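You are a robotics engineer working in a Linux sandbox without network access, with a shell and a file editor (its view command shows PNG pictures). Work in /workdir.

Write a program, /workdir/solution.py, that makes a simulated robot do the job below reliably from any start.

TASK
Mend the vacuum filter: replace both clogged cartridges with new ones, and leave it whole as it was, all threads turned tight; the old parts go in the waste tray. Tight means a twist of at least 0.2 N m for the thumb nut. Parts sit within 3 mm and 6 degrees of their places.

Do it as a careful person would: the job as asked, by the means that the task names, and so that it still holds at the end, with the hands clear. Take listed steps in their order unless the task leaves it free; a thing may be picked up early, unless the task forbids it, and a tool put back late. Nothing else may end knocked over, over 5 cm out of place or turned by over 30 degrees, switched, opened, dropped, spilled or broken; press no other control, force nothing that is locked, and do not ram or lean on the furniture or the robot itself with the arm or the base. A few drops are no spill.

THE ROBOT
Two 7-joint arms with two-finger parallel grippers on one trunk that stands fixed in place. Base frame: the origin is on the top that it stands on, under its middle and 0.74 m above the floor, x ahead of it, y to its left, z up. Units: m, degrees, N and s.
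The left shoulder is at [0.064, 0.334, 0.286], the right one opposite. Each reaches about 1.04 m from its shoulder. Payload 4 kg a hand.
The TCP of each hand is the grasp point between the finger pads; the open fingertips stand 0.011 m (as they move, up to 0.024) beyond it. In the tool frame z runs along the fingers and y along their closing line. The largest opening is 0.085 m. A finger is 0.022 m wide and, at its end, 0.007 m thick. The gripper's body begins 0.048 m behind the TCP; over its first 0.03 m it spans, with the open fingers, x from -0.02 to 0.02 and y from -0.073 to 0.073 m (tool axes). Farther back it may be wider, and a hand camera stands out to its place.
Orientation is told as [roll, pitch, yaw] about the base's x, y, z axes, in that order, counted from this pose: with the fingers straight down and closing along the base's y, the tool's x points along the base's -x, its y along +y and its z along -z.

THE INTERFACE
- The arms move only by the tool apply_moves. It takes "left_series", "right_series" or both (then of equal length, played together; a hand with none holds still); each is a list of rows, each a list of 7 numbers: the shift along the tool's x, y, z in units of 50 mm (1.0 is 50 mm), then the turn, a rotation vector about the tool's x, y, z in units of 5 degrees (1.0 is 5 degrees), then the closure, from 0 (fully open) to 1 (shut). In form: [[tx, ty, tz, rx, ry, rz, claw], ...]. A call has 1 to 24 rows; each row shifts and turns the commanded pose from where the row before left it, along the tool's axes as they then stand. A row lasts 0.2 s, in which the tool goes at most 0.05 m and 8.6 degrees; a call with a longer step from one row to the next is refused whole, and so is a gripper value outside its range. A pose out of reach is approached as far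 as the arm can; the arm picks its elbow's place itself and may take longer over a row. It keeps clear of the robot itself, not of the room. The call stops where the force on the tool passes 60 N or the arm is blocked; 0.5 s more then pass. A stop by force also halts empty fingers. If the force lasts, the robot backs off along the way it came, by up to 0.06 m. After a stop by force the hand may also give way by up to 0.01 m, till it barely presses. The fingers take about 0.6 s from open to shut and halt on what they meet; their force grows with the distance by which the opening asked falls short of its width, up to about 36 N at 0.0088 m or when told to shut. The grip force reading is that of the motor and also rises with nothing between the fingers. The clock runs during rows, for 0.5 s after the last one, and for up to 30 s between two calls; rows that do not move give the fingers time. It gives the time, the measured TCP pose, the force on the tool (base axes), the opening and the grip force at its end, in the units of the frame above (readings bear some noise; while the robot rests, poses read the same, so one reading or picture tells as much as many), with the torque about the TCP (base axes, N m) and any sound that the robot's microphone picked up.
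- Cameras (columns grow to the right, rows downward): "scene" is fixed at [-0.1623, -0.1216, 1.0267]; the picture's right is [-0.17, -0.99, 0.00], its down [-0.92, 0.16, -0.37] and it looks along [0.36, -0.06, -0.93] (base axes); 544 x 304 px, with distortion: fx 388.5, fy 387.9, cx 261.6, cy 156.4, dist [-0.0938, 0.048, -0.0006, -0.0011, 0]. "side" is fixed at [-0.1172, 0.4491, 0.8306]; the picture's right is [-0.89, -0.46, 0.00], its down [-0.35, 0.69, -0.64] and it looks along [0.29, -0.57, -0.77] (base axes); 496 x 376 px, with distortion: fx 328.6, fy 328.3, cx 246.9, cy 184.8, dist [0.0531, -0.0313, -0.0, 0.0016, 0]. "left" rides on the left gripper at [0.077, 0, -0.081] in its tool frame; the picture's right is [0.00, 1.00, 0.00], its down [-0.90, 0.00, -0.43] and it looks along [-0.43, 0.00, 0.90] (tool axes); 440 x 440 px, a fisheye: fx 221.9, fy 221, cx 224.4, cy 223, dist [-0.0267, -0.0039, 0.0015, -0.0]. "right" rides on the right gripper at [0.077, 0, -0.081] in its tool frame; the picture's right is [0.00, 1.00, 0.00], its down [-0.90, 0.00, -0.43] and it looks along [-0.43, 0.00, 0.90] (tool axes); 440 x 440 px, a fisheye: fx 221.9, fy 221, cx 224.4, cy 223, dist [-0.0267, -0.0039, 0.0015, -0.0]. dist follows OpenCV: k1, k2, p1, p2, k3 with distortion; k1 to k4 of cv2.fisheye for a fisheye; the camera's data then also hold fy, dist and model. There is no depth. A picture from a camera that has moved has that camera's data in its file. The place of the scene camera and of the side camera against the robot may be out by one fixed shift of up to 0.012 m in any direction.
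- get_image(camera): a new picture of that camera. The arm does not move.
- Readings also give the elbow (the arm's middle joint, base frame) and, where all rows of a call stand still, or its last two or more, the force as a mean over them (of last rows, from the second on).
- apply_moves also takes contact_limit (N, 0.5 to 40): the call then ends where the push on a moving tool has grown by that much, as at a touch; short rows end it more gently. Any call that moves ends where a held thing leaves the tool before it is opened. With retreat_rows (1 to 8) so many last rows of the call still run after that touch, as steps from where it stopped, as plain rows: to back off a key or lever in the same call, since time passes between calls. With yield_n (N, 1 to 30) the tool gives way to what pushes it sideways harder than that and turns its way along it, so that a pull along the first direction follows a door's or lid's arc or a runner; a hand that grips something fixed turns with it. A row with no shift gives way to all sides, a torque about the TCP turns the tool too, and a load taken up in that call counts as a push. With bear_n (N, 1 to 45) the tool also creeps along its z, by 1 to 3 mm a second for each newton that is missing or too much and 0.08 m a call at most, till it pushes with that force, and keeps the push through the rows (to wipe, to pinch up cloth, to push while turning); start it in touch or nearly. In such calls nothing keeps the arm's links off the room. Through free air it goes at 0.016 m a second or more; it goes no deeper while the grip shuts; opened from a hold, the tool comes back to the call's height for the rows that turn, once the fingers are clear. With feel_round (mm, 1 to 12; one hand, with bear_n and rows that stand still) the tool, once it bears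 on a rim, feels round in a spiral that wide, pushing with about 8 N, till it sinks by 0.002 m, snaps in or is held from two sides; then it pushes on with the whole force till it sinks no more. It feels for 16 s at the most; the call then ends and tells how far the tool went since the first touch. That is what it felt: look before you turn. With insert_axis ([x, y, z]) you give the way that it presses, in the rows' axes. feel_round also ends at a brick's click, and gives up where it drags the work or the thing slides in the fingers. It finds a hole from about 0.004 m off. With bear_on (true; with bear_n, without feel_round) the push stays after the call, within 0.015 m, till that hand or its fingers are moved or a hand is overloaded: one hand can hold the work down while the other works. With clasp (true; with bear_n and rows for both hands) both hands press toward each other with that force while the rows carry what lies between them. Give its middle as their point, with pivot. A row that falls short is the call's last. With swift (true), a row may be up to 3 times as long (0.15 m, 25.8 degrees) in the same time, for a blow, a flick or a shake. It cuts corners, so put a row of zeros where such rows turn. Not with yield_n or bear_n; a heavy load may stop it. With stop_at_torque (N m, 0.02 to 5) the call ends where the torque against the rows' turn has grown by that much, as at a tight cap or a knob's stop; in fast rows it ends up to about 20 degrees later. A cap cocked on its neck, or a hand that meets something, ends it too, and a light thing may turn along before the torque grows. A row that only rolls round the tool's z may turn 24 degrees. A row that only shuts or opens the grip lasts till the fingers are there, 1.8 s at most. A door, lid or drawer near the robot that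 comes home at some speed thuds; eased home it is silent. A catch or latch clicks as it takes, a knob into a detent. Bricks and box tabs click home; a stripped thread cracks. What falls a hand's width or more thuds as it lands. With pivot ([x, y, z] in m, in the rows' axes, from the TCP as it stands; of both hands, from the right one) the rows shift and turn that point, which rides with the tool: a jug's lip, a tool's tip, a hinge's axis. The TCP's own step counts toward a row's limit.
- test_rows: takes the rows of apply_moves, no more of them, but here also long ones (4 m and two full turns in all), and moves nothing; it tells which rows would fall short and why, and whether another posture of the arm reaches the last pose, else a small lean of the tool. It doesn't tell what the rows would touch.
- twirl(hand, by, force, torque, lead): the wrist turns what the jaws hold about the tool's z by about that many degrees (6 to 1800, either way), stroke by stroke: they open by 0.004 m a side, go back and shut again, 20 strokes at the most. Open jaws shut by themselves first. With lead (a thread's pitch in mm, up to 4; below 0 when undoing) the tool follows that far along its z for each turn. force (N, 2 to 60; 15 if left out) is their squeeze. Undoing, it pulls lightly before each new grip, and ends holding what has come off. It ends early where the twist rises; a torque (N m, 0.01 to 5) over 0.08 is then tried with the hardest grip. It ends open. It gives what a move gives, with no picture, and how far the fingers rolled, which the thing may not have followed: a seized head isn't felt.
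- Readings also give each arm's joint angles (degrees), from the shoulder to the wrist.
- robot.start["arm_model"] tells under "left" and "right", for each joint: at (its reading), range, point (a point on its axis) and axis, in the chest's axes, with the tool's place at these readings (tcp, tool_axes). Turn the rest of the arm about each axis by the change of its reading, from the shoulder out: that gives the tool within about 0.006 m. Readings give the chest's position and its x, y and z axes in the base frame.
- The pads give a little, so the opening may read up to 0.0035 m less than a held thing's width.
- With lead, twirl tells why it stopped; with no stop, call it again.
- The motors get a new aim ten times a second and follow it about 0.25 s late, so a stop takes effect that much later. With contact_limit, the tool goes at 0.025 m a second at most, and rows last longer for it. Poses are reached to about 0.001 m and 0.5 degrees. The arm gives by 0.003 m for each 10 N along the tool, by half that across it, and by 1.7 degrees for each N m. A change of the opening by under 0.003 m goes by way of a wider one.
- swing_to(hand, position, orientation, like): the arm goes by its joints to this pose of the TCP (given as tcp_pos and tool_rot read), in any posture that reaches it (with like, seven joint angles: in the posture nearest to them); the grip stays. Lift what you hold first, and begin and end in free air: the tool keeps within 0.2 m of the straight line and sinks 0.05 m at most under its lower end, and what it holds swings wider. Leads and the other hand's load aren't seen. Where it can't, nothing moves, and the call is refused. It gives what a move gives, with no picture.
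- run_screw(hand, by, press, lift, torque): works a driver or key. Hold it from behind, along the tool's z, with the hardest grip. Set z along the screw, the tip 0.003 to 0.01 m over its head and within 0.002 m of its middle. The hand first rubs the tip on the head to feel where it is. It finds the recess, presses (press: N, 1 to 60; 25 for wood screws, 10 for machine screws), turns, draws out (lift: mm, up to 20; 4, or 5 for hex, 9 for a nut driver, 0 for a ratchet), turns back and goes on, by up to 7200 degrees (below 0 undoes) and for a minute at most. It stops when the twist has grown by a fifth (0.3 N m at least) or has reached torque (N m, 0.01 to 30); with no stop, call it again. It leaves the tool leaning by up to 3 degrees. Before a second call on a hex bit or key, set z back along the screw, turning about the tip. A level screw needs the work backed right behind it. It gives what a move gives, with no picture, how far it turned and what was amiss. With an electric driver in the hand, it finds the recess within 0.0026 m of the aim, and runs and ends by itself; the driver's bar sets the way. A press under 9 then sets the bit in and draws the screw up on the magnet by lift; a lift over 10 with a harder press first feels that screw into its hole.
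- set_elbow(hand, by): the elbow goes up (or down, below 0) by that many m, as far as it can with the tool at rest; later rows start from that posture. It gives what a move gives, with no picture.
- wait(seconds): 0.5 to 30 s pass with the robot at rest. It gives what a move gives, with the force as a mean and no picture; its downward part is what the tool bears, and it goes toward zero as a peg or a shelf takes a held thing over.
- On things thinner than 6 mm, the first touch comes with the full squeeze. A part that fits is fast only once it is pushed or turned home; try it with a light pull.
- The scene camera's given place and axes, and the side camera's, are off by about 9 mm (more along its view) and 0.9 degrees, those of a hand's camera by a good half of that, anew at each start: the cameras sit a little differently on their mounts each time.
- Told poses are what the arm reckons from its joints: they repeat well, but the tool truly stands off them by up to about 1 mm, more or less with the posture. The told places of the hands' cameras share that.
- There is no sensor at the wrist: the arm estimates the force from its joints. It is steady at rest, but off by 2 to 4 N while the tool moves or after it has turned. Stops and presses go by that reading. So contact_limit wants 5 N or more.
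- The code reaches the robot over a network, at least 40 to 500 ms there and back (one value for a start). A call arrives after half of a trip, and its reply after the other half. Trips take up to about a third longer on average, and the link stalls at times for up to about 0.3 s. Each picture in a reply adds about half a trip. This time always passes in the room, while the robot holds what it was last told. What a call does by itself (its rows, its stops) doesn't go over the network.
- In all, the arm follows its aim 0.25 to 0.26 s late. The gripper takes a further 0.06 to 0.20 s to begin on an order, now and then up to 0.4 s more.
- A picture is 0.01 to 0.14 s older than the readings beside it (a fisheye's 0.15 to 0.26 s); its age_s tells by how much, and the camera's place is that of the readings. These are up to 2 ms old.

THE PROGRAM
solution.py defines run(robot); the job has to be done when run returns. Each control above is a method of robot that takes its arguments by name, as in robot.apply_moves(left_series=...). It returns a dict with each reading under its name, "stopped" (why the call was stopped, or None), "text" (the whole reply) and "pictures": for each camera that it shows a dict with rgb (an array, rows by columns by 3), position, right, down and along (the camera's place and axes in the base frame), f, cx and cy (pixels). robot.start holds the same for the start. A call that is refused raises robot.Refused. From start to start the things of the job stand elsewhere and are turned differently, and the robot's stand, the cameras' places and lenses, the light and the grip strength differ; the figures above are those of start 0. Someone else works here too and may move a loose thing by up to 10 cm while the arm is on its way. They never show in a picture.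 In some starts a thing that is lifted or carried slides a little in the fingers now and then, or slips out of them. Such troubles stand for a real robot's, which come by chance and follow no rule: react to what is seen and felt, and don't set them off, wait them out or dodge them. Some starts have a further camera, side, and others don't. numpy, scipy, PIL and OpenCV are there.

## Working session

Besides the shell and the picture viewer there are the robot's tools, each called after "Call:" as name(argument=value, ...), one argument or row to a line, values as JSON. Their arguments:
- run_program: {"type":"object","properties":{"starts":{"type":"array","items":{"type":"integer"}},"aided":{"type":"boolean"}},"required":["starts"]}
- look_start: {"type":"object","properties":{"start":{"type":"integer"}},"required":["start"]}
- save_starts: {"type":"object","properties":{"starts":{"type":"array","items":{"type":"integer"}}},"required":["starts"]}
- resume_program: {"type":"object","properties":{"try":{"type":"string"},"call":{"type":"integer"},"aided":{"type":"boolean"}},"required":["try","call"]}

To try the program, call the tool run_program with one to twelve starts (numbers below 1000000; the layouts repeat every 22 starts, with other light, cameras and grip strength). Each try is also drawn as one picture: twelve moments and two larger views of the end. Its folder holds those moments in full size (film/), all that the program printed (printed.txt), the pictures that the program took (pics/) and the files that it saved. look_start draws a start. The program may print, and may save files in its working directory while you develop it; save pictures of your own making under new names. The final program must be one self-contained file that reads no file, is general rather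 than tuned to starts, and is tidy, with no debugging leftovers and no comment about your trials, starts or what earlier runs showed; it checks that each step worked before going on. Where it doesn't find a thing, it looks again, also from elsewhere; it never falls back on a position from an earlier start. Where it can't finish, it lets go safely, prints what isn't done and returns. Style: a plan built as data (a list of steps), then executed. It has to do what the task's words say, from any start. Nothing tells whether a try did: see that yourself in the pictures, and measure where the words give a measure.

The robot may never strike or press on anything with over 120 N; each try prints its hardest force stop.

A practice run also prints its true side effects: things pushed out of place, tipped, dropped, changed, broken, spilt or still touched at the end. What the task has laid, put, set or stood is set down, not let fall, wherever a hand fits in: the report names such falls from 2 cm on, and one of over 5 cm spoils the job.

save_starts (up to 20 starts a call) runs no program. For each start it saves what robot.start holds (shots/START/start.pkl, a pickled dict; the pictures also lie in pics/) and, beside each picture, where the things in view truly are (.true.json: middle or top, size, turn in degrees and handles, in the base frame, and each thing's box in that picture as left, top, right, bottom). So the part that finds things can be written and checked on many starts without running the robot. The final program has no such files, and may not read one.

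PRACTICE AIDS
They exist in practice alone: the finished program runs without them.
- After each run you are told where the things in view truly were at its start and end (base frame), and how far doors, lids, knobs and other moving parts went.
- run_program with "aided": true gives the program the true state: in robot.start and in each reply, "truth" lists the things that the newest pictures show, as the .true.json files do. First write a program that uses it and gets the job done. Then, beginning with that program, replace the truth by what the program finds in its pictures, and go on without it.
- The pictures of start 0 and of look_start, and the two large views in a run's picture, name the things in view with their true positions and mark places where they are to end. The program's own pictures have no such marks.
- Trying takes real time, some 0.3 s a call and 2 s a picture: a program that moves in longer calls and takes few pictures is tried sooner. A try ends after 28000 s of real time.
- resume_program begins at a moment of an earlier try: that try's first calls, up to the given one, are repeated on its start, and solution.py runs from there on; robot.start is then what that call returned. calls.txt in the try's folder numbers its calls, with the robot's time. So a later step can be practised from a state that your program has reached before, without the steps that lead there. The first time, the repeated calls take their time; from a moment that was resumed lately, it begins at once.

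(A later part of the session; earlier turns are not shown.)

Call:
run_program(
  starts=[0,2,4,20],
  aided=true,
)

```text
start 0: the program ran to its end; ended at 44 s after 50 calls; force stops 3, the hardest at 70 N; side effects: none; picture: runs/011_start0/film.png
truly, at the start (base frame, m): filter manifold middle [0.163, -0.109, 0.058], turned -101.0 degrees; new cartridge middle [-0.025, -0.242, 0.028], turned -100.0 degrees; filter bowl middle [0.171, -0.068, 0.064], turned -101.0 degrees; new cartridge middle [0.023, -0.42, 0.028], turned -100.0 degrees; filter bowl middle [0.154, -0.15, 0.064], turned -101.0 degrees; filter yoke middle [0.163, -0.109, 0.104], turned -101.0 degrees; thumb nut middle [0.181, -0.017, 0.119], turned -101.0 degrees; thumb nut middle [0.144, -0.201, 0.119], turned -101.0 degrees; clogged cartridge middle [0.171, -0.068, 0.063], turned -101.0 degrees; clogged cartridge middle [0.154, -0.15, 0.063], turned -101.0 degrees; waste tray top [0.073, 0.167, 0.004], turned -62.0 degrees; leaflet middle [0.353, -0.171, 0.133], turned -92.0 degrees
truly, at the end (base frame, m): filter manifold middle [0.163, -0.109, 0.058], turned -101.0 degrees; new cartridge middle [-0.025, -0.242, 0.028], turned -100.0 degrees; filter bowl middle [0.171, -0.068, 0.064], turned -101.0 degrees; new cartridge middle [0.023, -0.42, 0.028], turned -100.0 degrees; filter bowl middle [0.154, -0.15, 0.064], turned -101.0 degrees; filter yoke middle [0.163, -0.109, 0.104], turned -101.0 degrees; thumb nut middle [0.181, -0.017, 0.119], turned -101.0 degrees; thumb nut middle [0.144, -0.201, 0.119], turned -101.0 degrees; clogged cartridge middle [0.171, -0.068, 0.063], turned -101.0 degrees; clogged cartridge middle [0.154, -0.15, 0.063], turned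 -101.0 degrees; waste tray top [0.073, 0.167, 0.004], turned -62.0 degrees; leaflet middle [0.353, -0.171, 0.133], turned -92.0 degrees; waste tray middle [0.073, 0.167, 0.015], turned -62.0 degrees

start 2: the program ran to its end; ended at 53 s after 51 calls; force stops 0; side effects: none; picture: runs/011_start2/film.png
truly, at the start (base frame, m): filter manifold middle [0.149, 0.131, 0.058], turned -105.0 degrees; new cartridge middle [-0.002, -0.093, 0.028], turned -91.0 degrees; filter bowl middle [0.159, 0.172, 0.064], turned -105.0 degrees; new cartridge middle [0.156, -0.161, 0.028], turned -88.0 degrees; filter bowl middle [0.138, 0.091, 0.064], turned -105.0 degrees; filter yoke middle [0.149, 0.131, 0.104], turned -105.0 degrees; thumb nut middle [0.173, 0.222, 0.119], turned -105.0 degrees; thumb nut middle [0.125, 0.041, 0.119], turned -105.0 degrees; clogged cartridge middle [0.159, 0.172, 0.063], turned -105.0 degrees; clogged cartridge middle [0.138, 0.091, 0.063], turned -105.0 degrees; waste tray top [0.227, 0.43, 0.004], turned -107.0 degrees; leaflet middle [0.355, 0.076, 0.133], turned -94.0 degrees; waste tray middle [0.227, 0.43, 0.015], turned -107.0 degrees; door lever middle [0.464, 0.861, 0.281], turned to -0.0 degrees (shut 0.0, open 40.0)
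truly, at the end (base frame, m): filter manifold middle [0.149, 0.131, 0.058], turned -105.0 degrees; new cartridge middle [-0.002, -0.093, 0.028], turned -91.0 degrees; filter bowl middle [0.159, 0.172, 0.064], turned -105.0 degrees; new cartridge middle [0.156, -0.161, 0.028], turned -88.0 degrees; filter bowl middle [0.138, 0.091, 0.064], turned -105.0 degrees; filter yoke middle [0.149, 0.131, 0.104], turned -105.0 degrees; thumb nut middle [0.173, 0.222, 0.119], turned -105.0 degrees; thumb nut middle [0.125, 0.041, 0.119], turned -105.0 degrees; clogged cartridge middle [0.159, 0.172, 0.063], turned -105.0 degrees; clogged cartridge middle [0.138, 0.091, 0.063], turned -105.0 degrees; waste tray top [0.227, 0.43, 0.004], turned -107.0 degrees; leaflet middle [0.355, 0.076, 0.133], turned -94.0 degrees
truly, parts that move: door lever turns from 0 (shut) to 40 (open) degrees: -0 at the start, -0 to -0 on the way, -0 at the end; brown mailer left inner wall turns from 90 (shut) to 0 (open) degrees: 0 at the start, 0 to 0 on the way, 0 at the end; brown mailer left wall top turns from 90 (shut) to 0 (open) degrees: -0 at the start, -0 to -0 on the way, -0 at the end; brown mailer left outer wall turns from 90 (shut) to 0 (open) degrees: -0 at the start, -0 to -0 on the way, -0 at the end; brown mailer left back ear turns from 90 (shut) to 0 (open) degrees: 0 at the start, 0 to 0 on the way, 0 at the end; brown mailer left front ear turns from 90 (shut) to 0 (open) degrees: -0 at the start, -0 to -0 on the way, -0 at the end

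start 4: the program ran to its end; ended at 58 s after 52 calls; force stops 0; side effects: none; picture: runs/011_start4/film.png
truly, at the start (base frame, m): filter manifold middle [0.168, -0.056, 0.058], turned -84.0 degrees; new cartridge middle [0.025, -0.246, 0.028], turned -119.0 degrees; filter bowl middle [0.164, -0.015, 0.064], turned -84.0 degrees; new cartridge middle [0.136, -0.418, 0.028], turned -109.0 degrees; filter bowl middle [0.172, -0.098, 0.064], turned -84.0 degrees; filter yoke middle [0.168, -0.056, 0.104], turned -84.0 degrees; thumb nut middle [0.158, 0.037, 0.119], turned -84.0 degrees; thumb nut middle [0.178, -0.15, 0.119], turned -84.0 degrees; clogged cartridge middle [0.164, -0.015, 0.063], turned -84.0 degrees; clogged cartridge middle [0.172, -0.098, 0.063], turned -84.0 degrees; waste tray top [0.252, 0.198, 0.004], turned -97.0 degrees; leaflet middle [0.399, -0.154, 0.133], turned -90.0 degrees; waste tray middle [0.252, 0.198, 0.015], turned -97.0 degrees
truly, at the end (base frame, m): filter manifold middle [0.168, -0.056, 0.058], turned -84.0 degrees; new cartridge middle [0.025, -0.246, 0.028], turned -119.0 degrees; filter bowl middle [0.164, -0.015, 0.064], turned -84.0 degrees; new cartridge middle [0.136, -0.418, 0.028], turned -109.0 degrees; filter bowl middle [0.172, -0.098, 0.064], turned -84.0 degrees; filter yoke middle [0.168, -0.056, 0.104], turned -84.0 degrees; thumb nut middle [0.158, 0.037, 0.119], turned -84.0 degrees; thumb nut middle [0.178, -0.15, 0.119], turned -84.0 degrees; clogged cartridge middle [0.164, -0.015, 0.063], turned -84.0 degrees; clogged cartridge middle [0.172, -0.098, 0.063], turned -84.0 degrees; waste tray top [0.252, 0.198, 0.004], turned -97.0 degrees; leaflet middle [0.399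, -0.154, 0.133], turned -90.0 degrees; waste tray middle [0.252, 0.198, 0.015], turned -97.0 degrees
truly, parts that move: door lever turns from 0 (shut) to 40 (open) degrees: -0 at the start, -0 to -0 on the way, -0 at the end

start 20: the program ran to its end; ended at 43 s after 49 calls; force stops 2, the hardest at 72 N; side effects: none; picture: runs/011_start20/film.png
truly, at the start (base frame, m): filter manifold middle [0.146, -0.093, 0.058], turned -85.0 degrees; new cartridge middle [-0.056, -0.219, 0.028], turned -125.0 degrees; filter bowl middle [0.142, -0.051, 0.064], turned -85.0 degrees; new cartridge middle [-0.064, -0.303, 0.028], turned -103.0 degrees; filter bowl middle [0.15, -0.134, 0.064], turned -85.0 degrees; filter yoke middle [0.146, -0.093, 0.104], turned -85.0 degrees; thumb nut middle [0.137, 0.001, 0.119], turned -85.0 degrees; thumb nut middle [0.155, -0.186, 0.119], turned -85.0 degrees; clogged cartridge middle [0.142, -0.051, 0.063], turned -85.0 degrees; clogged cartridge middle [0.15, -0.134, 0.063], turned -85.0 degrees; waste tray top [0.126, 0.165, 0.004], turned -111.0 degrees; leaflet middle [0.324, -0.17, 0.133], turned -89.0 degrees; waste tray middle [0.126, 0.165, 0.015], turned -111.0 degrees
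truly, at the end (base frame, m): filter manifold middle [0.146, -0.093, 0.058], turned -85.0 degrees; new cartridge middle [-0.056, -0.219, 0.028], turned -125.0 degrees; filter bowl middle [0.142, -0.051, 0.064], turned -85.0 degrees; new cartridge middle [-0.064, -0.303, 0.028], turned -103.0 degrees; filter bowl middle [0.15, -0.134, 0.064], turned -85.0 degrees; filter yoke middle [0.146, -0.093, 0.104], turned -85.0 degrees; thumb nut middle [0.137, 0.001, 0.119], turned -85.0 degrees; thumb nut middle [0.155, -0.186, 0.119], turned -85.0 degrees; clogged cartridge middle [0.142, -0.051, 0.063], turned -85.0 degrees; clogged cartridge middle [0.15, -0.134, 0.063], turned -85.0 degrees; waste tray top [0.126, 0.165, 0.004], turned -111.0 degrees; leaflet middle [0.324, -0.17, 0.133], turned -89.0 degrees; waste tray middle [0.126, 0.165, 0.015], turned -111.0 degrees
truly, parts that move: door lever turns from 0 (shut) to 40 (open) degrees: -0 at the start, -0 to -0 on the way, -0 at the end
```

```bash
cd /workdir; cat runs/011_start0/log.txt runs/011_start2/log.txt | cut -c1-200
```

```text
10.5    ! ['stops so far: 1, the hardest at 70 N', 'stopped in row 24 (left hand): the force on the tool passed its limit at 70 N (the readings are from after the stop); the commanded pose is now the 
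10.5 left go [0.281 0.485 0.33 ] err 0.0759 [10.0, -4.1, 15.8, 106.0, 12.6, 79.9, -0.9] elbow low by -0.000 spare 26
11.7    ! ['stops so far: 2, the hardest at 70 N', 'stopped in row 3 (left hand): the force on the tool passed its limit at 69 N (the readings are from after the stop); the commanded pose is now the m
11.7 left go [-0.009  0.724  0.36 ] err 0.4535 [10.5, -4.0, 13.9, 107.1, 15.3, 78.1, -9.2] elbow low by -0.000 spare 26
16.1    ! ['stops so far: 2, the hardest at 70 N']
16.1 right go [ 0.281 -0.485  0.33 ] err 0.0016 [55.8, -25.4, 62.7, 108.6, 22.7, 84.2, -33.1] elbow low by 0.037 spare 24
18.1    ! ['stops so far: 2, the hardest at 70 N']
18.1   elbow [22.4, -10.2, 48.8, 108.4, 8.0, 78.5, -10.8] 0.004 err 0.0015
21.0    ! ['stops so far: 2, the hardest at 70 N']
21.0 right go [-0.009 -0.724  0.36 ] err 0.0007 [-49.1, 22.5, 76.2, 84.5, -21.7, 90.2, 24.7] elbow low by 0.025 spare 32
22.8    ! ['stops so far: 2, the hardest at 70 N']
22.8   elbow [-66.2, 14.2, 45.1, 84.0, -10.0, 86.3, 11.0] 0.005 err 0.0009
24.2    ! ['stops so far: 3, the hardest at 70 N', 'stopped in row 3 (left hand): the force on the tool passed its limit at 60 N (the readings are from after the stop); the commanded pose is now the m
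24.2 left go [0.333 0.429 0.36 ] err 0.0290 [9.1, -3.7, 15.7, 103.5, 8.2, 81.4, -9.0] elbow low by 0.000 spare 27
29.6    ! ['stops so far: 3, the hardest at 70 N']
30.3    ! ['stops so far: 3, the hardest at 70 N']
30.3 left go [0.22 0.   0.34] err 0.0109 [42.7, 8.3, -23.8, 90.4, 2.8, 80.6, 112.7] elbow low by 0.001 spare 36
32.0    ! ['stops so far: 3, the hardest at 70 N']
32.0 left go [ 0.193 -0.107  0.2  ] err 0.0007 [58.4, 27.9, -21.7, 93.0, 11.4, 61.5, 93.7] elbow low by 0.005 spare 46
35.3    ! ['stops so far: 3, the hardest at 70 N']
35.3 left go [ 0.156 -0.08   0.26 ] err 0.0006 [75.9, 17.8, -1.0, 94.0, 0.4, 68.2, -0.4] elbow low by 0.000 spare 49
38.6    ! ['stops so far: 3, the hardest at 70 N']
38.6 left go [ 0.135 -0.121  0.2  ] err 0.0007 [93.3, 26.3, 19.1, 94.1, -9.5, 61.2, -94.7] elbow low by 0.003 spare 46
41.8    ! ['stops so far: 3, the hardest at 70 N']
41.8 left go [0.2  0.   0.24] err 0.0015 [66.7, 11.1, -0.2, 107.4, 0.0, 61.2, 10.1] elbow low by -0.000 spare 38
9.8 left go [0.281 0.485 0.33 ] err 0.0006 [80.6, -48.6, 53.5, 108.4, 38.1, 102.3, -64.1] elbow low by 0.137 spare 24
13.0   elbow [21.8, -10.2, 48.4, 108.3, 7.7, 78.6, -10.3] 0.004 err 0.0005
15.9 left go [-0.009  0.724  0.36 ] err 0.0007 [-48.8, 22.1, 76.1, 84.9, -21.4, 89.8, 23.9] elbow low by 0.024 spare 32
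17.9   elbow [-64.2, 14.1, 47.6, 84.5, -10.5, 86.0, 11.7] 0.004 err 0.0008
24.8 right go [ 0.281 -0.485  0.33 ] err 0.0015 [3.6, -7.4, 34.2, 107.8, 4.3, 78.4, -5.4] elbow low by 0.001 spare 24
27.7 right go [-0.009 -0.724  0.36 ] err 0.0011 [-51.6, 18.5, 68.1, 84.9, -17.1, 87.8, 19.0] elbow low by 0.015 spare 32
30.9 right go [ 0.333 -0.429  0.36 ] err 0.0025 [12.3, -4.6, 29.9, 100.3, 2.0, 83.7, -2.4] elbow low by 0.001 spare 28
37.2 right go [0.22 0.   0.34] err 0.0015 [54.5, 8.1, -11.0, 91.6, 1.7, 80.3, 114.0] elbow low by -0.000 spare 37
39.2 right go [0.179 0.131 0.2  ] err 0.0013 [67.3, 29.0, -12.3, 89.5, 6.5, 62.4, 97.9] elbow low by 0.002 spare 47
42.6 right go [0.143 0.102 0.26 ] err 0.0005 [85.3, 20.1, 9.0, 90.7, -3.4, 69.3, 3.5] elbow low by -0.000 spare 48
46.1 right go [0.121 0.142 0.2  ] err 0.0012 [101.6, 29.6, 29.3, 90.7, -15.7, 63.9, -89.2] elbow low by 0.007 spare 47
49.6 right go [0.2  0.   0.24] err 0.0016 [76.0, 11.2, 11.1, 107.4, -2.3, 61.8, 15.3] elbow low by 0.000 spare 38
```

```bash
cd /workdir && ls && ls src dev runs && cat src/p0_head.py src/p2_vision.py src/p3_reach.py
```

```text
dev
pics
runs
shots
solution.py
src
start0
tab.py
v
dev:
base.py
e1.py
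e2.py
e3.py
e4.py
e5.py
e6.py
e7.py
e8.py
geo.py
lib.py
t1.py
t2.py
vw.py

runs:
003_start1
004_start1
005_start1
006_start0
006_start1
006_start2
006_start3
006_start4
006_start5
006_start6
006_start7
007_start1
008_start1
009_start1
010_start1
011_start0
011_start2
011_start20
011_start4

src:
p0_head.py
p2_vision.py
p3_reach.py
"""Mend the vacuum filter: renew both cartridges and leave the filter whole and tight.

The hand cameras find each thing by fitting its outline; a small model of the arms and the
bench picks the hand and its way; PLAN, near the end, lists the steps that run() executes.
Lengths are in m and angles in degrees, in the robot's base frame, unless a name says otherwise.
"""
import itertools
from collections import namedtuple

import cv2
import numpy as np
from scipy.spatial.transform import Rotation

# ---------------------------------------------------------------- geometry

X, Y, Z = np.eye(3)
FINGERS_DOWN = np.diag([-1.0, 1.0, -1.0])


def unit(v):
    return v / (np.linalg.norm(v, axis=-1, keepdims=True) + 1e-12)


def length(v):
    return np.linalg.norm(v, axis=-1)


def wrap(angle, period=360.0):
    return (angle + period / 2) % period - period / 2


def turn(axis, angle):
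    return Rotation.from_rotvec(np.asarray(axis, float) * angle, degrees=True).as_matrix()


def angle_between(a, b):
    return np.degrees(np.arccos(np.clip((unit(a) * unit(b)).sum(-1), -1, 1)))


def bearing(v):
    return np.degrees(np.arctan2(v[..., 1], v[..., 0]))


class Pose:
    """A place p and axes R (as columns)."""

    def __init__(self, p=(0, 0, 0), R=np.eye(3)):
        self.p, self.R = np.array(p, float), np.array(R, float)

    def __call__(self, points):
        return np.asarray(points, float) @ self.R.T + self.p

    def __mul__(self, other):
        return Pose(self(other.p), self.R @ other.R)

    def inverse(self):
        return Pose(-self.p @ self.R, self.R.T)

    def shifted(self, by):
        return Pose(self.p + by, self.R)

    def at_height(self, z):
        return Pose([self.p[0], self.p[1], z], self.R)

    def nudged(self, step):
        """Shifted by step[:3] and turned about its own place by the rotation vector step[3:]."""
        return Pose(self.p + step[:3], turn(step[3:], 1) @ self.R)

    @property
    def yaw(self):
        return bearing(self.R[:, 0])

    @property
    def tilt(self):
        return angle_between(self.R[:, 2], Z)


def flat(x, y, yaw=0.0, z=0.0):
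    return Pose([x, y, z], turn(Z, yaw))


def ring(radius, *heights, x=0.0, count=40):
    a = np.arange(count) * 2 * np.pi / count
    return np.vstack([np.c_[x + radius * np.cos(a), radius * np.sin(a), np.full(count, z)] for z in heights])


def corners(xs, ys, zs):
    return np.array(list(itertools.product(xs, ys, zs)), float)


def slab(long, wide, *heights):
    return corners((-long / 2, long / 2), (-wide / 2, wide / 2), heights)


def tip_reach(opening):
    """How far the fingertips stand beyond the TCP: they swing on links as they shut."""
    return 0.011 + 0.0532 * (np.sqrt(1 - ((opening / 2 - 0.0049) / 0.0572) ** 2) - 0.7536)


# ---------------------------------------------------------------- vision

# A convex piece of a thing: its corner points, and whether it is darker, lighter or redder than
# what lies round it. A piece with no shade only hides the pieces that are listed before it.
Piece = namedtuple("Piece", "points shade")
Fit = namedtuple("Fit", "pose match seen")

SLIDE = np.array([[*X * 0.02, 0, 0, 0], [*Y * 0.02, 0, 0, 0]])
SLIDE_AND_TURN = np.vstack([SLIDE, [0, 0, 0, *Z * 10]])
MOUNT_DOUBT = np.array([0.005, 0.005, 0.005, 0.5, 0.5, 0.5])


def hull_from(eye, points):
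    """The corner points on the outline of a convex piece as seen from eye, in their order."""
    rays = unit(points - eye)
    ahead = unit(rays.mean(0))
    right = unit(np.cross(ahead, X if abs(ahead[0]) < 0.7 else Y))
    plane = rays @ np.c_[right, np.cross(ahead, right)] / np.maximum(rays @ ahead, 0.05)[:, None]
    return points[cv2.convexHull(plane.astype(np.float32), returnPoints=False)[:, 0]]


def along(hull, spacing):
    """Evenly spaced points of a closed outline, and its direction at each."""
    sides = np.roll(hull, -1, 0) - hull
    ends = np.cumsum(length(sides))
    count = max(16, int(ends[-1] / spacing))
    at = (np.arange(count) + 0.5) * ends[-1] / count
    side = np.searchsorted(ends, at)
    direction = unit(sides[side])
    return hull[side] + sides[side] - direction * (ends[side] - at)[:, None], direction


def behind(eye, hull, points, margin):
    """Which points are seen inside the outline, or within margin (radians) of it."""
    inward = unit(np.cross(hull - eye, np.roll(hull, -1, 0) - eye))
    return (unit(points - eye) @ inward.T).min(1) > -margin


def gripper_pieces(opening):
    """The gripper as its own camera sees it, in the tool frame."""
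    half, tip = opening / 2, tip_reach(opening)
    finger = [np.vstack([corners((-0.011, 0.011), (half, half + 0.008), [tip]),
                         corners((-0.011, 0.011), (half, half + 0.018), [tip - 0.025, tip - 0.045])]),
              np.vstack([corners((-0.02, 0.02), (half + 0.002, half + 0.034), [tip - 0.04, tip - 0.055]),
                         corners((-0.02, 0.02), (0.006, 0.075), [-0.085])])]
    return finger + [points * [1, -1, 1] for points in finger] + [corners((-0.02, 0.03), (-0.04, 0.04), (-0.06, -0.11))]


class View:
    """One picture of a hand's camera. mount is how far that camera sits off its told place."""

    def __init__(self, picture, tool, opening, mount, load=()):
        self.picture, self.tool, self.opening, self.load = picture, tool, opening, list(load)
        r, g, b = cv2.split(cv2.GaussianBlur(picture["rgb"].astype(np.float32), (0, 0), 0.7))
        self.light = 0.6 * r + 0.4 * g
        self.shades = {"light": 0.4 * r + 0.6 * g, "dark": -self.light, "red": 0.5 * (r - 2.5 * g + 1.5 * b)}
        self.set_mount(mount)

    def set_mount(self, mount):
        """Take the camera's true seat; while it isn't known (None), keep well off the fingers."""
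        self.mount = np.zeros(6) if mount is None else mount
        self.camera = self.camera_at(self.mount)
        self.eye = self.camera.p
        rows, columns = self.light.shape
        clear = np.zeros((rows, columns), np.uint8)
        cv2.circle(clear, (round(self.picture["cx"]), round(self.picture["cy"])), round(1.03 * self.picture["f"]), 1, -1)
        for points in [self.tool(points) for points in gripper_pieces(self.opening)] + self.load:
            outline = self.project(along(hull_from(self.eye, points), 0.003)[0])
            cv2.fillPoly(clear, [outline.round().astype(np.int32)], 0)
            cv2.polylines(clear, [outline.round().astype(np.int32)], True, 0, 30 if mount is None else 7)
        self.clear = clear.astype(np.float32)

    def camera_at(self, mount):
        told = Pose(self.picture["position"], np.c_[self.picture["right"], self.picture["down"], self.picture["along"]])
        return told * Pose().nudged(mount)

    def project(self, points, camera=None):
        camera = camera or self.camera
        q = (points - camera.p) @ camera.R
        off = np.hypot(q[..., 0], q[..., 1]) + 1e-12
        angle = np.arctan2(off, q[..., 2])
        scale = angle * np.polyval([*self.picture["dist"][3::-1], 1], np.minimum(angle, 1.6) ** 2) / off
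        return q[..., :2] * scale[..., None] * [self.picture["f"], self.picture["fy"]] + [self.picture["cx"], self.picture["cy"]]

    @staticmethod
    def sample(image, pixels):
        grid = np.atleast_3d(pixels.T).T.astype(np.float32)
        return cv2.remap(image, grid[..., 0], grid[..., 1], cv2.INTER_LINEAR).reshape(pixels.shape[:-1])

    def shows(self, pixels):
        return self.sample(self.clear, pixels) > 0.99

    def edges(self, model, pose, reach):
        """For the visible outline of a model: its points, the nearest fitting edge within reach
        pixels of each, the outward normals and the contrasts; and the share that is in the picture."""
        eye = pose.inverse()(self.eye)
        hulls = [hull_from(eye, piece.points) for piece in model]
        steps = np.arange(-reach - 1.5, reach + 1.51, 0.5)
        found, expected = [], 0
        for n, piece in enumerate(model):
            if not piece.shade:
                continue
            points, direction = along(hulls[n], 0.014 * length(hulls[n].mean(0) - eye))
            free = np.ones(len(points), bool)
            for k, other in enumerate(model):
                if k > n or (k < n and other.shade == piece.shade):
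                    free &= ~behind(eye, hulls[k], points, 0.004 if other.shade == piece.shade else 0.015)
            expected += free.sum()
            pixels = self.project(pose(points))
            normals = unit(self.project(pose(points + 1e-4 * direction)) - pixels)[:, ::-1] * [1, -1]
            free &= self.shows(pixels + 2 * normals) & self.shows(pixels - 2 * normals)
            if not free.any():
                continue
            points, pixels, normals = points[free], pixels[free], normals[free]
            line = pixels[:, None] + steps[:, None] * normals[:, None]
            shade, shown = self.sample(self.shades[piece.shade], line), self.shows(line)
            drop = (shade[:, :-4] - shade[:, 4:]) * (shown[:, :-4] & shown[:, 4:])
            best = 1 + (drop * (1 - 0.4 * (steps[2:-2] / reach) ** 2))[:, 1:-1].argmax(1)
            before, peak, after = (drop[np.arange(len(best)), best + k] for k in (-1, 0, 1))
            shift = steps[2 + best] + np.clip(0.25 * (after - before) / (2 * peak - before - after + 1e-6), -0.5, 0.5)
            pixels = pixels + shift[:, None] * normals
            found.append((points, pixels, normals, peak / (self.sample(self.light, pixels) + 25)))
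        if not found:
            return np.zeros((0, 3)), np.zeros((0, 2)), np.zeros((0, 2)), np.zeros(0), 0.0
        columns = [np.concatenate(column) for column in zip(*found)]
        return (*columns, len(columns[0]) / expected)


def fit(views, model, pose, freedom, reaches=(5, 3, 2), fit_mount=False):
    """Move a model, by the rows of freedom, till its outline lies on the edges in the views.
    With fit_mount the camera's seat is fitted too, and the views are left with it."""
    count, swell, match, seen = len(freedom), 0.0, 0.0, 0.0
    mount = views[0].mount.copy()
    total = np.r_[np.zeros(count + 1), mount / MOUNT_DOUBT if fit_mount else []]
    for reach in reaches:
        edges = [view.edges(model, pose, reach) for view in views]
        contrast = np.concatenate([edge[3] for edge in edges])
        if len(contrast) < 8:
            return Fit(pose, 0.0, 0.0)

        def misses(step):
            moved = pose.nudged(step[:count] @ freedom)
            cameras = [view.camera_at(mount + step[-6:] * MOUNT_DOUBT) if fit_mount else None for view in views]
            return np.concatenate([((view.project(moved(points), camera) - pixels) * normals).sum(1)
                                   for view, camera, (points, pixels, normals, _, _) in zip(views, cameras, edges)]
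                                  ) + swell + 0.05 * step[count]

        step = np.zeros(len(total))
        miss = misses(step)
        slopes = np.column_stack([(misses(probe * 1e-3) - miss) * 1e3 for probe in np.eye(len(total))])
        trust = np.clip((contrast - 0.04) / 0.12, 0, 1)
        for scale in np.linspace(0.7 * reach, 0.15 * reach + 0.2, 6):
            weighted = slopes.T * (4 * trust / (1 + ((miss + slopes @ step) / scale) ** 2) ** 2)
            step = -np.linalg.solve(weighted @ slopes + np.eye(len(total)), weighted @ miss + total)
        total += step
        pose, swell = pose.nudged(step[:count] @ freedom), swell + 0.05 * step[count]
        if fit_mount:
            mount = mount + step[-6:] * MOUNT_DOUBT
            for view in views:
                view.set_mount(mount)
        match = np.mean(trust * np.clip(2 - abs(miss + slopes @ step) / 0.7, 0, 1))
        seen = np.mean([edge[4] for edge in edges])
    return Fit(pose, match, seen)


# ---------------------------------------------------------------- reach and clearance

class Solid:
    """A box whose upright edges are rounded by radius; so also a cylinder."""

    def __init__(self, pose, size, radius=0.0):
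        self.pose, self.radius = pose, radius
        self.half = np.array(size) / 2 - [radius, radius, 0]

    def distance(self, points):
        q = abs((points - self.pose.p) @ self.pose.R) - self.half
        side = length(np.maximum(q[..., :2], 0)) + np.minimum(q[..., :2].max(-1), 0) - self.radius
        return np.hypot(np.maximum(side, 0), np.maximum(q[..., 2], 0)) + np.minimum(np.maximum(side, q[..., 2]), 0)


def standing(pose, size, radius=0.0):
    return Solid(pose * Pose([0, 0, size[2] / 2]), size, radius)


def rod(a, b, radius):
    a, b = np.array(a, float), np.array(b, float)
    axes = Rotation.align_vectors([b - a], [Z])[0].as_matrix()
    return Solid(Pose((a + b) / 2, axes), (2 * radius, 2 * radius, length(b - a)), radius)


POST = [rod((0, 0, 0), (0, 0, 0.09), 0.052),
        Solid(Pose((-0.015, 0, 0.095)), (0.172, 0.058, 0.04), 0.01),
        rod((-0.008, 0, 0.1), (-0.17, 0, 0.76), 0.022),
        Solid(Pose((-0.12, 0, 0.82)), (0.14, 0.16, 0.14))]
SELF_GAP = 0.015
TRAVEL_HEIGHT = 0.21


def tool_axes(heading, lean=0.0):
    """Fingers down, with the camera toward heading; a lean above 0 tips the fingers toward it."""
    heading, lean = np.broadcast_arrays(np.radians(heading), np.radians(lean))
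    out = np.stack([np.cos(heading), np.sin(heading), 0 * heading], -1)
    c, s = np.cos(lean)[..., None], np.sin(lean)[..., None]
    return np.stack([c * out + s * Z, np.cross(out, Z), s * out - c * Z], -1)


def heading_and_lean(R):
    out = unit(np.cross(Z, R[..., 1]))
    return bearing(out), np.degrees(np.arctan2((R[..., 2] * out).sum(-1), -R[..., 2, 2]))


def hand_balls(opening):
    """Balls (x, y, z, radius) that fill the fingers, gripper, cameras and wrist, in the tool frame."""
    half, tip = opening / 2, tip_reach(opening)
    side = np.array([[-0.006, half + 0.004, tip - 0.005, 0.005], [0.006, half + 0.004, tip - 0.005, 0.005],
                     [0, half + 0.008, tip - 0.02, 0.012], [0, half + 0.012, tip - 0.036, 0.015],
                     [0, half + 0.018, tip - 0.054, 0.02], [0, 0.034 + 0.45 * half, -0.063, 0.024],
                     [0.052, 0.024, -0.155, 0.026]])
    middle = [[0, 0, -0.085, 0.038], [0, 0, -0.125, 0.042], [0, 0, -0.165, 0.044], [0, 0, -0.205, 0.042],
              [0, 0, -0.245, 0.042], [0, 0, -0.3, 0.058], [0.08, 0, -0.088, 0.024]]
    return np.vstack([side, side * [1, -1, 1, 1], middle])


def gap(solids, centres, radii):
    """The least room between the solids and each set of balls."""
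    return np.min([(solid.distance(centres) - radii).min(-1) for solid in solids], 0)


class Linkage:
    """The geometry of one arm, from the model that the robot gives."""

    def __init__(self, model, chest):
        self.at, self.axes = np.array(model["at"]), unit(np.array(model["axis"]))
        self.points = np.array(model["point"]) + chest
        self.limits = np.array(model["range"])[:, 1]
        self.foot = self.points[0] * [1, 1, 0]
        self.shoulder = self.foot + Z * self.points[1, 2]
        self.upper, self.fore, self.hand = length(np.diff([*self.points[1::2], model["tcp"] + chest], axis=0))
        self.roll_sign = -np.sign(self.axes[6] @ np.array(model["tool_axes"])[:, 2])

    def solids(self, angles):
        """The arm as the other one has to keep clear of it."""
        moved, points, axes = Pose(), [], []
        for point, axis, change in zip(self.points, self.axes, np.array(angles) - self.at):
            points.append(moved(point))
            axes.append(moved.R @ axis)
            moved = moved * Pose(point, turn(axis, change)) * Pose(-point)
        shoulder, elbow, wrist = points[1::2]
        return [self.column(), rod(shoulder - 0.068 * axes[1], shoulder + 0.068 * axes[1], 0.05),
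                rod(shoulder, elbow, 0.058), rod(elbow - 0.068 * axes[3], elbow + 0.068 * axes[3], 0.05),
                rod(elbow, wrist, 0.055), rod(wrist, wrist + (self.hand + 0.03) * unit(points[6] - wrist), 0.1)]

    def column(self):
        return rod(self.foot, self.shoulder + 0.046 * Z, 0.048)

    def posture(self, p, R):
        """For many tool poses, with the elbow up: the elbows, the wrists and the degrees to spare
        at the tightest joint."""
        wrist = p - self.hand * R[..., 2]
        span, toward = length(wrist - self.shoulder), unit(wrist - self.shoulder)
        bend = (span ** 2 - self.upper ** 2 - self.fore ** 2) / (2 * self.upper * self.fore)
        bend = np.degrees(np.arccos(np.clip(bend, -1, 1)))
        forward = np.clip((self.upper ** 2 - self.fore ** 2 + span ** 2) / (2 * span), 0, self.upper)[..., None]
        elbow = self.shoulder + forward * toward + np.sqrt(self.upper ** 2 - forward ** 2) * unit(Z - toward * toward[..., 2:])
        nod = angle_between(wrist - elbow, R[..., 2])
        roll = bearing(np.einsum("...i,...ij->...j", wrist - elbow, R))
        aside = length((wrist - self.shoulder)[..., :2])
        spare = [self.limits[0] - 30 - abs(bearing(toward)), self.limits[3] - bend, bend - 18, (aside - 0.15) * 200,
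                 self.limits[5] - nod, nod - 15, self.limits[6] - 15 - abs(roll)]
        return elbow, wrist, np.min(spare, 0)

    def ease(self, p, R, balls, things, robot):
        """How easy many tool poses are: below 0 out of reach or touching, 1 with room to spare."""
        elbow, wrist, spare = self.posture(p, R)
        share = np.linspace(0, 1, 6)[:, None]
        links = np.concatenate([elbow[..., None, :] + share * (end - elbow)[..., None, :]
                                for end in (wrist, self.shoulder)], -2)
        hand = p[..., None, :] + np.einsum("...ij,kj->...ki", R, balls[:, :3])
        room = [gap(things, hand, balls[:, 3]) - 0.003, gap(things + robot, links, 0.055 + SELF_GAP),
                gap(robot + [self.column()], hand, balls[:, 3] + SELF_GAP)]
        return np.minimum(np.minimum(np.min(room, 0) / 0.025, (spare - 2) / 15), 1)

    def way(self, start, goal, bulge=0.0, rise=0.0, roll=None, count=24):
        """Tool poses from start to goal, swung round the arm's foot so that the last joint never
        has to pass its stop. roll is that joint's reading at the start."""
        ends, rests = [], []
        for pose in (start, goal):
            heading, lean = heading_and_lean(pose.R)
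            wrist = pose.p - self.hand * pose.R[:, 2] - self.foot
            ends.append([length(wrist[:2]), bearing(wrist), pose.p[2], wrap(heading - bearing(wrist)), lean])
            rests.append(Rotation.from_matrix(tool_axes(heading, lean).T @ pose.R).as_rotvec())
        if roll is not None:
            ends[0][3] = roll * self.roll_sign + wrap(ends[0][3] - roll * self.roll_sign)
        radius, around, z, twist, lean = np.linspace(*ends, count + 1).T
        arch = np.sin(np.linspace(0, np.pi, count + 1))
        R = tool_axes(around + twist, lean) @ Rotation.from_rotvec(np.linspace(*rests, count + 1)).as_matrix()
        p = self.foot + (radius + bulge * arch)[:, None] * tool_axes(around)[..., 0] + self.hand * R[..., 2]
        p[:, 2] = z + rise * np.minimum(2 * arch, 1)
        return p, R


def rows_along(p, R, claw, stride=0.048, swing=8.4):
    """Rows for apply_moves that follow the poses, each at most stride long and swing wide."""
    turns = Rotation.from_matrix(R)
    steps = (turns[:-1].inv() * turns[1:]).as_rotvec(degrees=True)
    effort = np.r_[0, np.cumsum(np.maximum(length(np.diff(p, axis=0)) / stride, length(steps) / swing) + 1e-6)]
    at = np.interp(np.linspace(0, effort[-1], int(np.ceil(effort[-1])) + 1), effort, np.arange(len(p)))
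    index = np.minimum(at.astype(int), len(p) - 2)
    poses = [Pose(p[i] + share * (p[i + 1] - p[i]), R[i] @ turn(steps[i], share)) for i, share in zip(index, at - index)]
    moves = [a.inverse() * b for a, b in zip(poses, poses[1:])]
    return [np.r_[move.p / 0.05, Rotation.from_matrix(move.R).as_rotvec(degrees=True) / 5, claw].tolist() for move in moves]
```

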